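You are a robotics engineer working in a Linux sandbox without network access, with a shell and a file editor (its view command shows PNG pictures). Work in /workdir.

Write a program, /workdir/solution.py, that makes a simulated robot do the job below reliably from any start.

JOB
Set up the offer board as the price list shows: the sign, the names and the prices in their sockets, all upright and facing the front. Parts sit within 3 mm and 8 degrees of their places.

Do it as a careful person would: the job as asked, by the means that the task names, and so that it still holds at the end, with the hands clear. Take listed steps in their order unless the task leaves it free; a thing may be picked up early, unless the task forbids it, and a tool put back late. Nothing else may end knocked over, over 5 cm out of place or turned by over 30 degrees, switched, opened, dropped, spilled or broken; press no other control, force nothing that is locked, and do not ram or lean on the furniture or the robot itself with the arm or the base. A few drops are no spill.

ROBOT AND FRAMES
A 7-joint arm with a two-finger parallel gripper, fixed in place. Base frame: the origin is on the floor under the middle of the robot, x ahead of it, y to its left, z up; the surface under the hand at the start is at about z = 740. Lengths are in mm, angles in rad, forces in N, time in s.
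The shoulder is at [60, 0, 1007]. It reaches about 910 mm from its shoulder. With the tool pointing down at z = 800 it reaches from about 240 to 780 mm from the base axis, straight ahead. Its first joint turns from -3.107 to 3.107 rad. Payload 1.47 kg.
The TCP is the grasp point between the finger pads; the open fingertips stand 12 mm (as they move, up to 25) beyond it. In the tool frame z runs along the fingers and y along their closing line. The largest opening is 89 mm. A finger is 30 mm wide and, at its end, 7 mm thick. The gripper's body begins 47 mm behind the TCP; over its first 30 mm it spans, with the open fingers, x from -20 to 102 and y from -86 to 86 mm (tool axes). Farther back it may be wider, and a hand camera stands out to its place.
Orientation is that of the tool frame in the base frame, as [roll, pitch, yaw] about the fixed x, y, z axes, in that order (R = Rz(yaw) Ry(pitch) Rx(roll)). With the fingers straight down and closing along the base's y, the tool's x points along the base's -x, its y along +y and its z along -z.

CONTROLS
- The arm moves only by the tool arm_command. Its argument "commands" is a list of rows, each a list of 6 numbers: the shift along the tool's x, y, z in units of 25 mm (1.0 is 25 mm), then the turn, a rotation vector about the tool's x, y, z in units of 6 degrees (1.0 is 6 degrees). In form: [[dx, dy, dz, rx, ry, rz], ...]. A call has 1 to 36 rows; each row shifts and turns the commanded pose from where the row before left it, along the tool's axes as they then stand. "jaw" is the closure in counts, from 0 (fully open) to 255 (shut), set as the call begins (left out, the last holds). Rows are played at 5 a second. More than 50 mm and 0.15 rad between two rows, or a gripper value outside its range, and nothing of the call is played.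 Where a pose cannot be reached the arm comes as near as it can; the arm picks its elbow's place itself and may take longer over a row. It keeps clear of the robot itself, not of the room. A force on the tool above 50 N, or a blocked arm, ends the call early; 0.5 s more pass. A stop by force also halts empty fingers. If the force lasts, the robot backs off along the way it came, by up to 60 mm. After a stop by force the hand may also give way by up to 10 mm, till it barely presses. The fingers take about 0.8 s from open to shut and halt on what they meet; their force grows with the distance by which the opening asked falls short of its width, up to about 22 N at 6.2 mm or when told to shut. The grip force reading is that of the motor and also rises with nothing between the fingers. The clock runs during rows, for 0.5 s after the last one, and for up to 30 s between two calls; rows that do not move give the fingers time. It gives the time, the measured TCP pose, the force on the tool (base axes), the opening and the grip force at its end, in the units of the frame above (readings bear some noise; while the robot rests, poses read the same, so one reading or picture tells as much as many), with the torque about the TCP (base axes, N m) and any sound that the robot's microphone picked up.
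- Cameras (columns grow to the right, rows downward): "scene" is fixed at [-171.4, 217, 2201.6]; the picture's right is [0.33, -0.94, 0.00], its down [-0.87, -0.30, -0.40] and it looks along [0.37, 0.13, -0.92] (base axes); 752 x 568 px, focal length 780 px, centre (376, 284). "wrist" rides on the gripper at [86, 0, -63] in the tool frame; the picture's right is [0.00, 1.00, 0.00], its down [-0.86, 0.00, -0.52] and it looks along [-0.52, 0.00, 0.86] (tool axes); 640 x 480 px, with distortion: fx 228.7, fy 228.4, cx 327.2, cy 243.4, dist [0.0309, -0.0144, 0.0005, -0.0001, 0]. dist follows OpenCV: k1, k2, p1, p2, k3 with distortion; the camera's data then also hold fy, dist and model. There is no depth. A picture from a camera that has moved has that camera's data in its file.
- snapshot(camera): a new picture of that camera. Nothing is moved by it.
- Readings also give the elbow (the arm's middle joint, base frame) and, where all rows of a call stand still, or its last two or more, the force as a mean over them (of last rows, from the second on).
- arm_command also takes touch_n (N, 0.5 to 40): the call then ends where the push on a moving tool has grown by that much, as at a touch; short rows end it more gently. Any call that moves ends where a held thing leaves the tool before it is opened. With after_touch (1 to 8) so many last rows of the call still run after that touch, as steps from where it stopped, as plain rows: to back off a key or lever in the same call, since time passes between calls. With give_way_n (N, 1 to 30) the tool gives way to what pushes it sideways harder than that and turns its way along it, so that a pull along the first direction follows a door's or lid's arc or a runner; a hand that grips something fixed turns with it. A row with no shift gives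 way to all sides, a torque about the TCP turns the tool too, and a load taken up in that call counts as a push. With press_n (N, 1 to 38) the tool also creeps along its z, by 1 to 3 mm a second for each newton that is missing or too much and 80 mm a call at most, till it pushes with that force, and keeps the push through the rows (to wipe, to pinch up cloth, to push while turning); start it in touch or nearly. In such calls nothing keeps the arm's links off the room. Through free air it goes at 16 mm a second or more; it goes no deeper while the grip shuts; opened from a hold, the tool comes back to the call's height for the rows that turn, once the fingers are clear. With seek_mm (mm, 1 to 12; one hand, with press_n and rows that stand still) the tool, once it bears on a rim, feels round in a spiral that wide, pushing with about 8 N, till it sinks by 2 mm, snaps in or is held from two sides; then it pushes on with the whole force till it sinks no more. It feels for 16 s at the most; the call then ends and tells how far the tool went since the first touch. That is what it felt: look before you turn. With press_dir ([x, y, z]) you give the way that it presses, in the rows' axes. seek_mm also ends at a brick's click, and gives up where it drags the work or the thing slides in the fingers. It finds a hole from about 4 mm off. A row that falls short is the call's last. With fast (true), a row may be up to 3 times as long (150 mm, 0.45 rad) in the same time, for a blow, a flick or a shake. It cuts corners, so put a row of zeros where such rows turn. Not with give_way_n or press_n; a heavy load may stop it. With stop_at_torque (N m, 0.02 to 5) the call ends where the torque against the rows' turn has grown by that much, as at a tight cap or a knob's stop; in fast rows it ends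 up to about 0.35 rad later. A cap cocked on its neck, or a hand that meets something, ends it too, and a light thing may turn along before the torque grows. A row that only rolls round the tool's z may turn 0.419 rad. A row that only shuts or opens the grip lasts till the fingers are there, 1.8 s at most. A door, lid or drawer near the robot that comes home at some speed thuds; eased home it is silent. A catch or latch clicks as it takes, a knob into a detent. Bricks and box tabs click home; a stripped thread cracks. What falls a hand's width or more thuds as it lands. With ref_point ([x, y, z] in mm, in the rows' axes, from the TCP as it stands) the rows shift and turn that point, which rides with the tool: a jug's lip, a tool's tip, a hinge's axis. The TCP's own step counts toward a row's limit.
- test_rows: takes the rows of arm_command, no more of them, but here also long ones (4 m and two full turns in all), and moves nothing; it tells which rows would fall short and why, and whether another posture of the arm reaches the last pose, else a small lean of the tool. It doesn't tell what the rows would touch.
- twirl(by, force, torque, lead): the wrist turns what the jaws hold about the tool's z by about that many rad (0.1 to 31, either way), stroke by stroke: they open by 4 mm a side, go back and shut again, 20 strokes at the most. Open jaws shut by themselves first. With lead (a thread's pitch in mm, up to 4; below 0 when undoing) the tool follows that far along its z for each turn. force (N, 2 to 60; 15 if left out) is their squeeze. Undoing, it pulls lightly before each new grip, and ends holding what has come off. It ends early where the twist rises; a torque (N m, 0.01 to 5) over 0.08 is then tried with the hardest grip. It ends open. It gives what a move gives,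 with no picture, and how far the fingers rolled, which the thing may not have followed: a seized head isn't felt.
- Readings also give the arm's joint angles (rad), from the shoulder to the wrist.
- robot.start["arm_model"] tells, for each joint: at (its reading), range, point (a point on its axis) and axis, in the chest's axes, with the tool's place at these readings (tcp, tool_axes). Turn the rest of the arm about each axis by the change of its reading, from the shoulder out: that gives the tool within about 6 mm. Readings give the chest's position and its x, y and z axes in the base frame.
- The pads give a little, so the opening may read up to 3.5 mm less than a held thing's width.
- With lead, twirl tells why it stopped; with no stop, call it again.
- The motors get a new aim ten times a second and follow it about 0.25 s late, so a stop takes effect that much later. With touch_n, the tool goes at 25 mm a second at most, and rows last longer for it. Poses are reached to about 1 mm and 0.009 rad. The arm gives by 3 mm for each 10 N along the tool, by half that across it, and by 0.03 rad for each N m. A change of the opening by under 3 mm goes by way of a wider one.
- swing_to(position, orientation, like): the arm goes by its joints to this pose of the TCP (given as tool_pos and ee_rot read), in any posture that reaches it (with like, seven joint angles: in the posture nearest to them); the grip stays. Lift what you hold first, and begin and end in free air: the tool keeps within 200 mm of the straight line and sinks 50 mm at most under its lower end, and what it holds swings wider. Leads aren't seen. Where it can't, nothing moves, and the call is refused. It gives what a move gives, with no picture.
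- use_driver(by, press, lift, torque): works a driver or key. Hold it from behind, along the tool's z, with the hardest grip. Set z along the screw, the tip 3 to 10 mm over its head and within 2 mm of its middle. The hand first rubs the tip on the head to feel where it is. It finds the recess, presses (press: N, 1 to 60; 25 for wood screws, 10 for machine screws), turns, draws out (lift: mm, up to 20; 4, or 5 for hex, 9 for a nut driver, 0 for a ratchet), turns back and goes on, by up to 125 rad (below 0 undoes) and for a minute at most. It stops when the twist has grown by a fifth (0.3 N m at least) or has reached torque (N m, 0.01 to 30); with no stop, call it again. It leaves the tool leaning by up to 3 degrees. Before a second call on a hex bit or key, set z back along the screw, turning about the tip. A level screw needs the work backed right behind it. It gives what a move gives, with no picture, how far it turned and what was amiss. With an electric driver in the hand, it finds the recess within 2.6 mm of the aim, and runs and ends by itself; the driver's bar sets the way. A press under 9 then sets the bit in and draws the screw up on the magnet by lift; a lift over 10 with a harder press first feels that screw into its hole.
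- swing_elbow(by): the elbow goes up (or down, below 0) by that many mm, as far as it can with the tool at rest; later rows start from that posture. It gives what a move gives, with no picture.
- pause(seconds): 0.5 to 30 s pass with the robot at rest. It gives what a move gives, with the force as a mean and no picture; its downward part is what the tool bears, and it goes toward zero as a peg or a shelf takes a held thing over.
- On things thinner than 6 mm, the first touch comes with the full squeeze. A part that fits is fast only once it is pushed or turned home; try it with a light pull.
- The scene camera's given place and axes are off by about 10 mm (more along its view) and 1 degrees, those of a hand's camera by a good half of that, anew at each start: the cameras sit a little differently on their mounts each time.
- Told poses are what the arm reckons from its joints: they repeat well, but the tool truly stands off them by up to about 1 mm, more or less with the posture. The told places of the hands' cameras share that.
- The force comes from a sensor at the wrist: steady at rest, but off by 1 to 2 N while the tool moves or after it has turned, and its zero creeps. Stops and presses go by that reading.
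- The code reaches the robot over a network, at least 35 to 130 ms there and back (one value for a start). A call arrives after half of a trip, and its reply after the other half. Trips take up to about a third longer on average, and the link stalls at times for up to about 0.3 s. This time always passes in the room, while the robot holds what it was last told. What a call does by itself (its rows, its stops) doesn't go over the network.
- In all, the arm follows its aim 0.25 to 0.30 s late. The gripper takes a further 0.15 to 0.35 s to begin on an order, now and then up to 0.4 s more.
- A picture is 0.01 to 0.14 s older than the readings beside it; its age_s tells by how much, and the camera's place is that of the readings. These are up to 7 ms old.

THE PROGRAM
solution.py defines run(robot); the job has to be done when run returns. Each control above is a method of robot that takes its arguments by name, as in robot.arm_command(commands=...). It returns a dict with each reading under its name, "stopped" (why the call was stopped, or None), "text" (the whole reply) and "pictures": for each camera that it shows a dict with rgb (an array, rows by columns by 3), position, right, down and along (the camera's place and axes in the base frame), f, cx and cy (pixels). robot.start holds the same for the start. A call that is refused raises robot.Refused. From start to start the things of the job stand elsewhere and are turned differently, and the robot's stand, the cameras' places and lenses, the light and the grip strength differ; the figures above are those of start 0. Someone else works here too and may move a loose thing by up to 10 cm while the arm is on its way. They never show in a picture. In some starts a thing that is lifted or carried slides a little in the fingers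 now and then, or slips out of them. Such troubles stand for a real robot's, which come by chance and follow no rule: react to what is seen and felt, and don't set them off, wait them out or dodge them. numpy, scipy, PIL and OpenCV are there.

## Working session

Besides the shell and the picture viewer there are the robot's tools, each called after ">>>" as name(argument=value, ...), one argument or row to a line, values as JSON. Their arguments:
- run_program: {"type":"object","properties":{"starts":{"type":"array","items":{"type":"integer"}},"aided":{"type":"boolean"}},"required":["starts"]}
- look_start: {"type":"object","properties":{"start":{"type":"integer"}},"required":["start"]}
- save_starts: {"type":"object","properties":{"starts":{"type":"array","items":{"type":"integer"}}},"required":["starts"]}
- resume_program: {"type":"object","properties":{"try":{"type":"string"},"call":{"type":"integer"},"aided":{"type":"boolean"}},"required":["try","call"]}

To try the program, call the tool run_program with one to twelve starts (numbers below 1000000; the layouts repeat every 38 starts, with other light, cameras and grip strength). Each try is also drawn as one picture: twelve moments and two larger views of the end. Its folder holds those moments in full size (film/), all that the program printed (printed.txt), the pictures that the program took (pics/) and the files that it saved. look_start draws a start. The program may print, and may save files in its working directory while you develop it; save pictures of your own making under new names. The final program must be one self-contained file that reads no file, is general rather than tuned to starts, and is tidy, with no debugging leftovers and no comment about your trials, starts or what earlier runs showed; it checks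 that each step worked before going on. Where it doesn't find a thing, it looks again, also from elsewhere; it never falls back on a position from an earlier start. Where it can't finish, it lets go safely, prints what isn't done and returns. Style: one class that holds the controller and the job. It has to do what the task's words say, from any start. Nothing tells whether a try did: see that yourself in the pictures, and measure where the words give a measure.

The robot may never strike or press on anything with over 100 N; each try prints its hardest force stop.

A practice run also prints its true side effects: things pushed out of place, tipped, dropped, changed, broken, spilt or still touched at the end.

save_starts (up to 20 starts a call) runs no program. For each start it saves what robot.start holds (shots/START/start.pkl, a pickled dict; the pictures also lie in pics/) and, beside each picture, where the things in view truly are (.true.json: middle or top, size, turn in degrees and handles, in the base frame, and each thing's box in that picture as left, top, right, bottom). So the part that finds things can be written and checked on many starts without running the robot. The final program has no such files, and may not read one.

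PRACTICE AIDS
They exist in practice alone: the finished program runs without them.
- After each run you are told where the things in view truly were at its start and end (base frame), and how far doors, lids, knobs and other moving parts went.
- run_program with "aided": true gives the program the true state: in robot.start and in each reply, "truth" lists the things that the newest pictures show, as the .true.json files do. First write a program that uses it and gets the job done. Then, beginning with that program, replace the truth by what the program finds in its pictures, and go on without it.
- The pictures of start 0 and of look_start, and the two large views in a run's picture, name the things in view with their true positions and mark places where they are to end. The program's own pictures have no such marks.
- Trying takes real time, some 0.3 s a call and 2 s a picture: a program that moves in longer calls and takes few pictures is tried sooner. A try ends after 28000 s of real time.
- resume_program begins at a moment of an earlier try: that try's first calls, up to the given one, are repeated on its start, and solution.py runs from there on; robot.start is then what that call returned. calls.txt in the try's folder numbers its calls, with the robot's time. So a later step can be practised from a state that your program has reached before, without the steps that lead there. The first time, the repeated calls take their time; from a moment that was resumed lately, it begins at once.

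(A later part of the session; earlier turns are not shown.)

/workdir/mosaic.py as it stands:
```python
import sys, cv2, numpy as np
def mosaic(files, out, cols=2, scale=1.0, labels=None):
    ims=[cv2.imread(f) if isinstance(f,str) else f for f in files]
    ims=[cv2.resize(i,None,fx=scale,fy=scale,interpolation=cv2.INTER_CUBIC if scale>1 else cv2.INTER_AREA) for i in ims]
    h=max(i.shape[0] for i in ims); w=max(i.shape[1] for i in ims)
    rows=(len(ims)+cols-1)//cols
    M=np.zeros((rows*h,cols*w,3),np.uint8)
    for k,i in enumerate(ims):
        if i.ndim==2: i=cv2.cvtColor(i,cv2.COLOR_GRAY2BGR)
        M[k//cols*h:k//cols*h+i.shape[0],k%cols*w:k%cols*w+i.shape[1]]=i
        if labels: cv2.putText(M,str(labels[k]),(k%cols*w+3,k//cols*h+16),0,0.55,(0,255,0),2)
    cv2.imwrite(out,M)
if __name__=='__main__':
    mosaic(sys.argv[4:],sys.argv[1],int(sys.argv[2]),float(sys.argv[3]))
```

View /workdir/tmp/a.png

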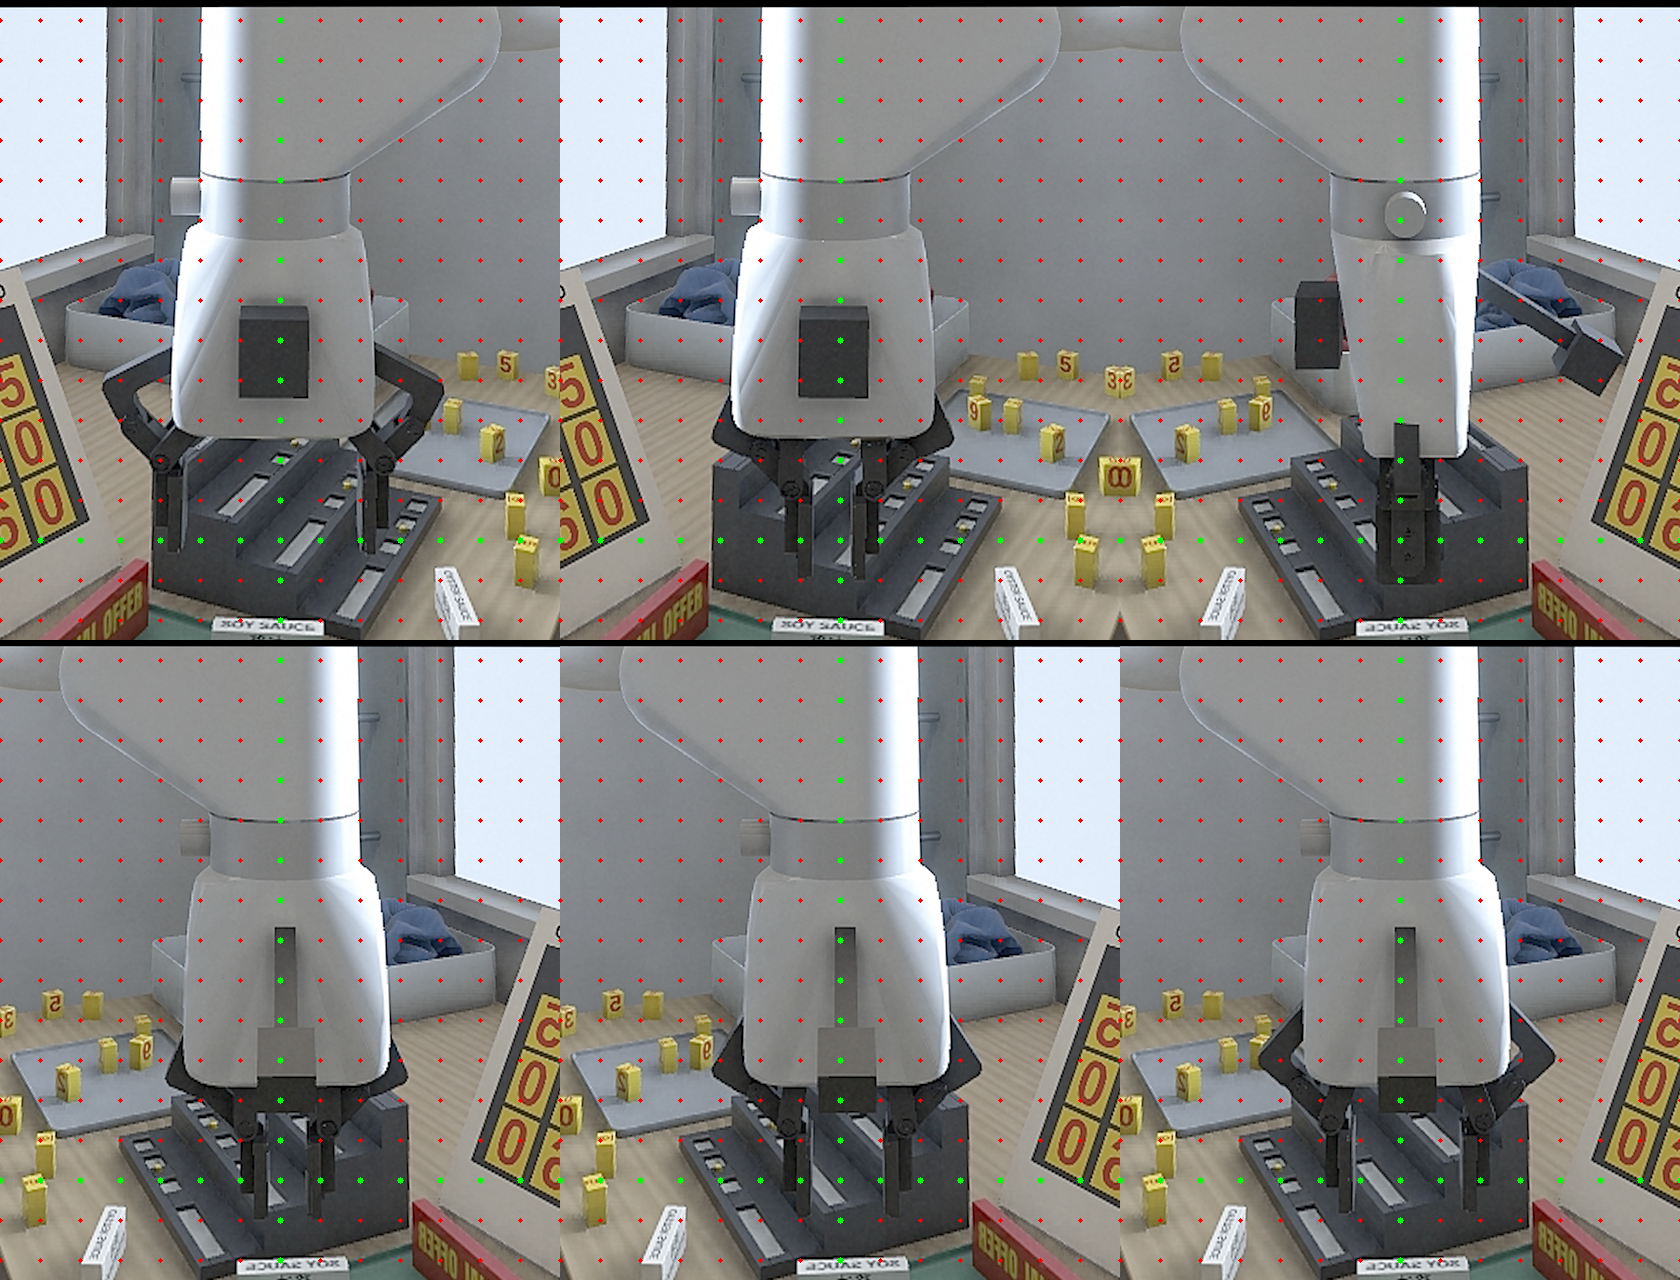

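View /workdir/tmp/b.png

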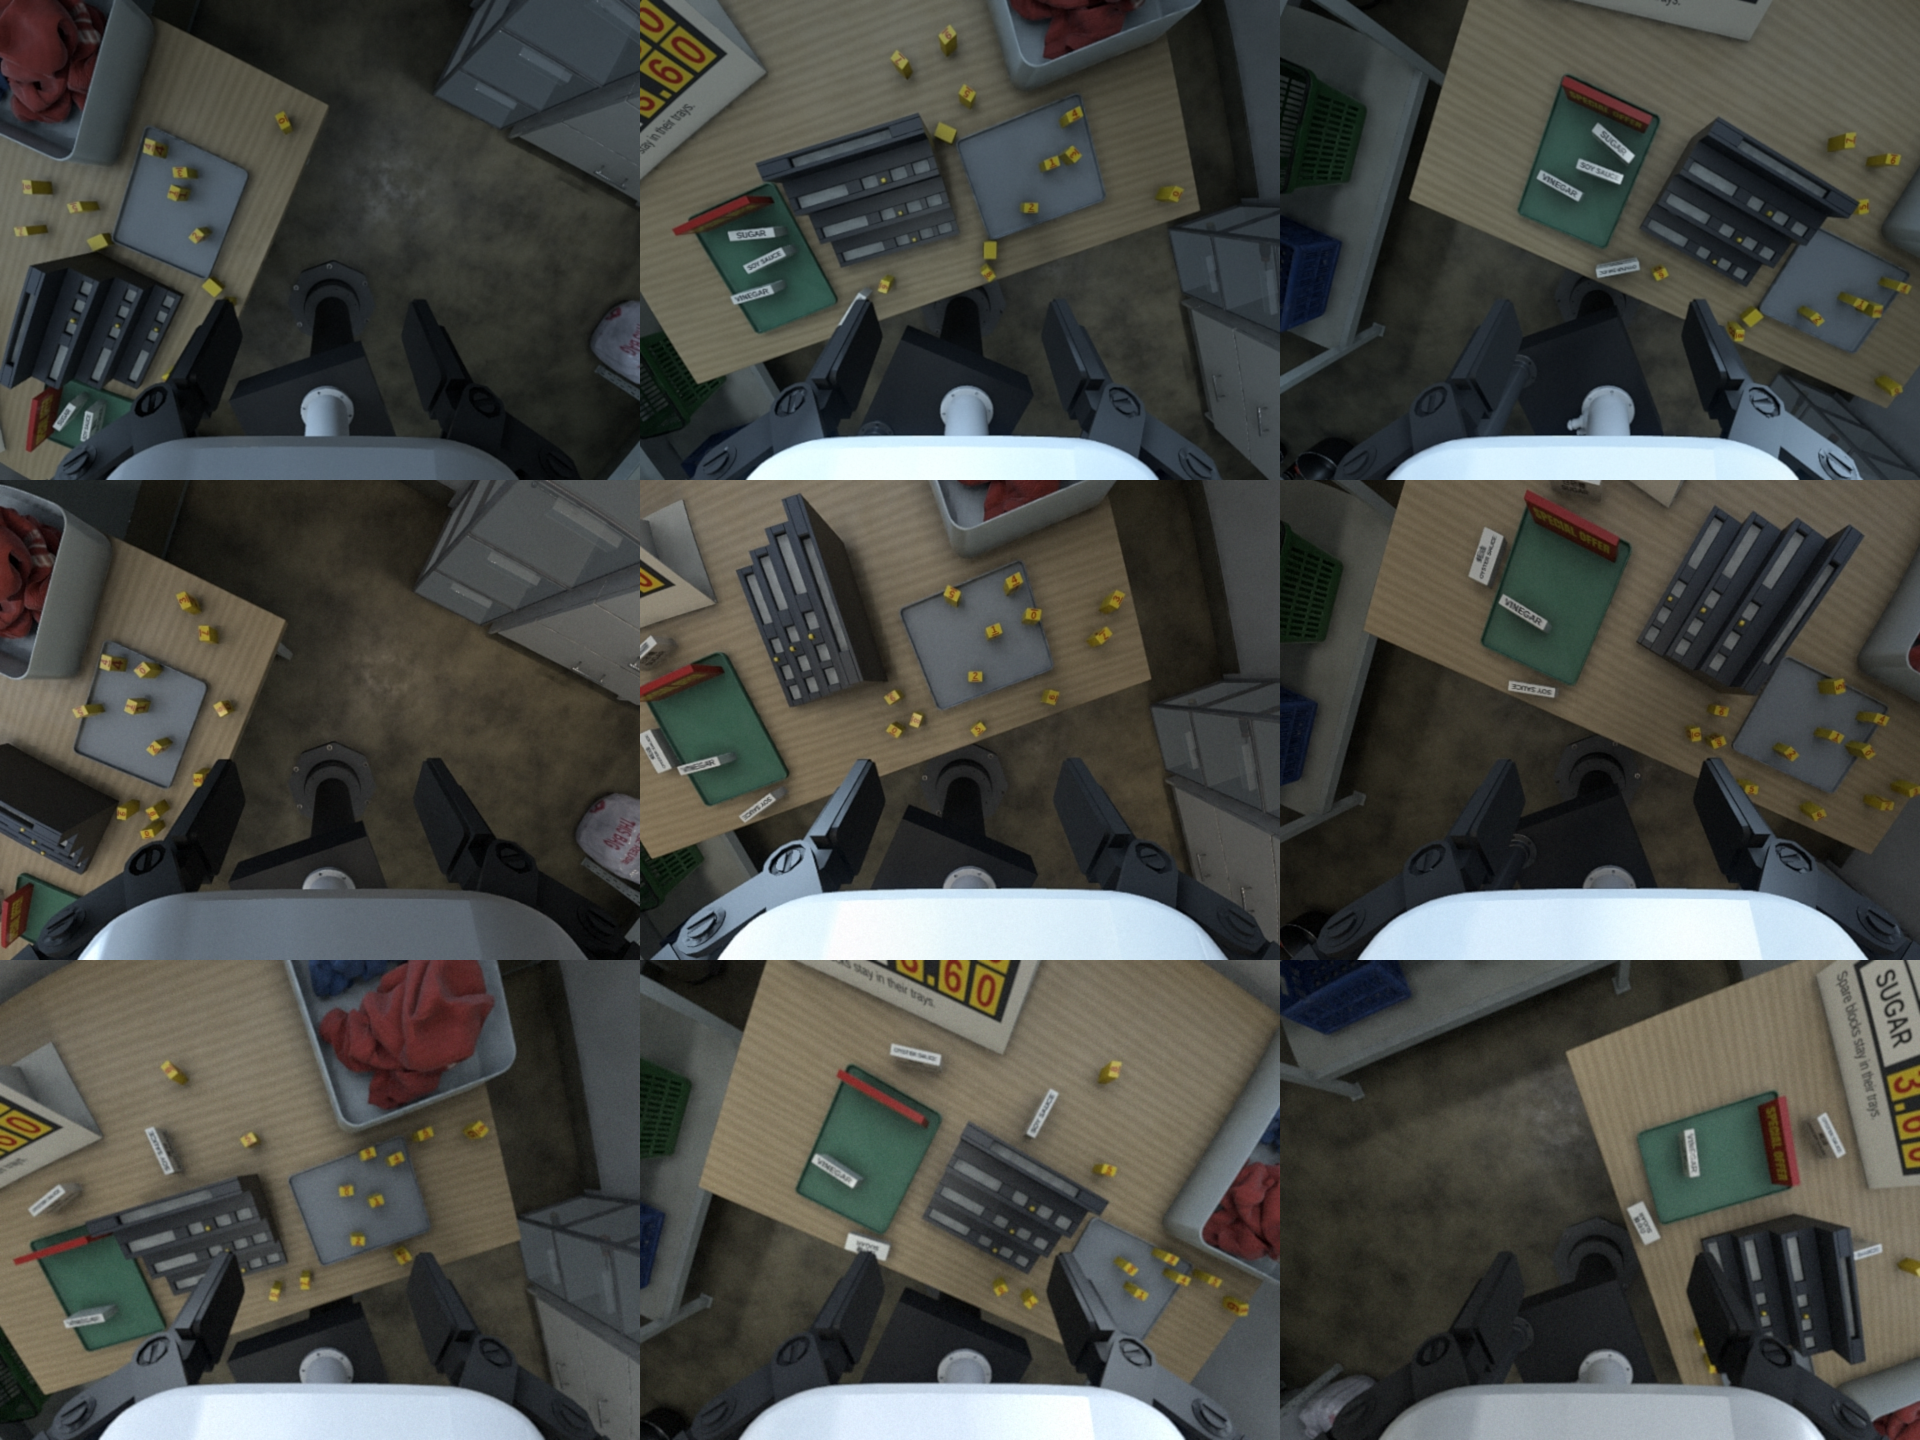

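```bash
cd /workdir
python3 -c "
from mosaic import *
import pickle
ims=[]
for st,k in ((25,8),(25,12),(22,9),(7,9),(18,12),(14,12)):
    L=pickle.load(open(f'runs/005_start{st}/log.pkl','rb'))
    ims.append(L[k][2]['pictures']['wrist']['rgb'][:380,:,::-1])
mosaic(ims,'tmp/b.png',3,1)"
```

```text
(no output)
```

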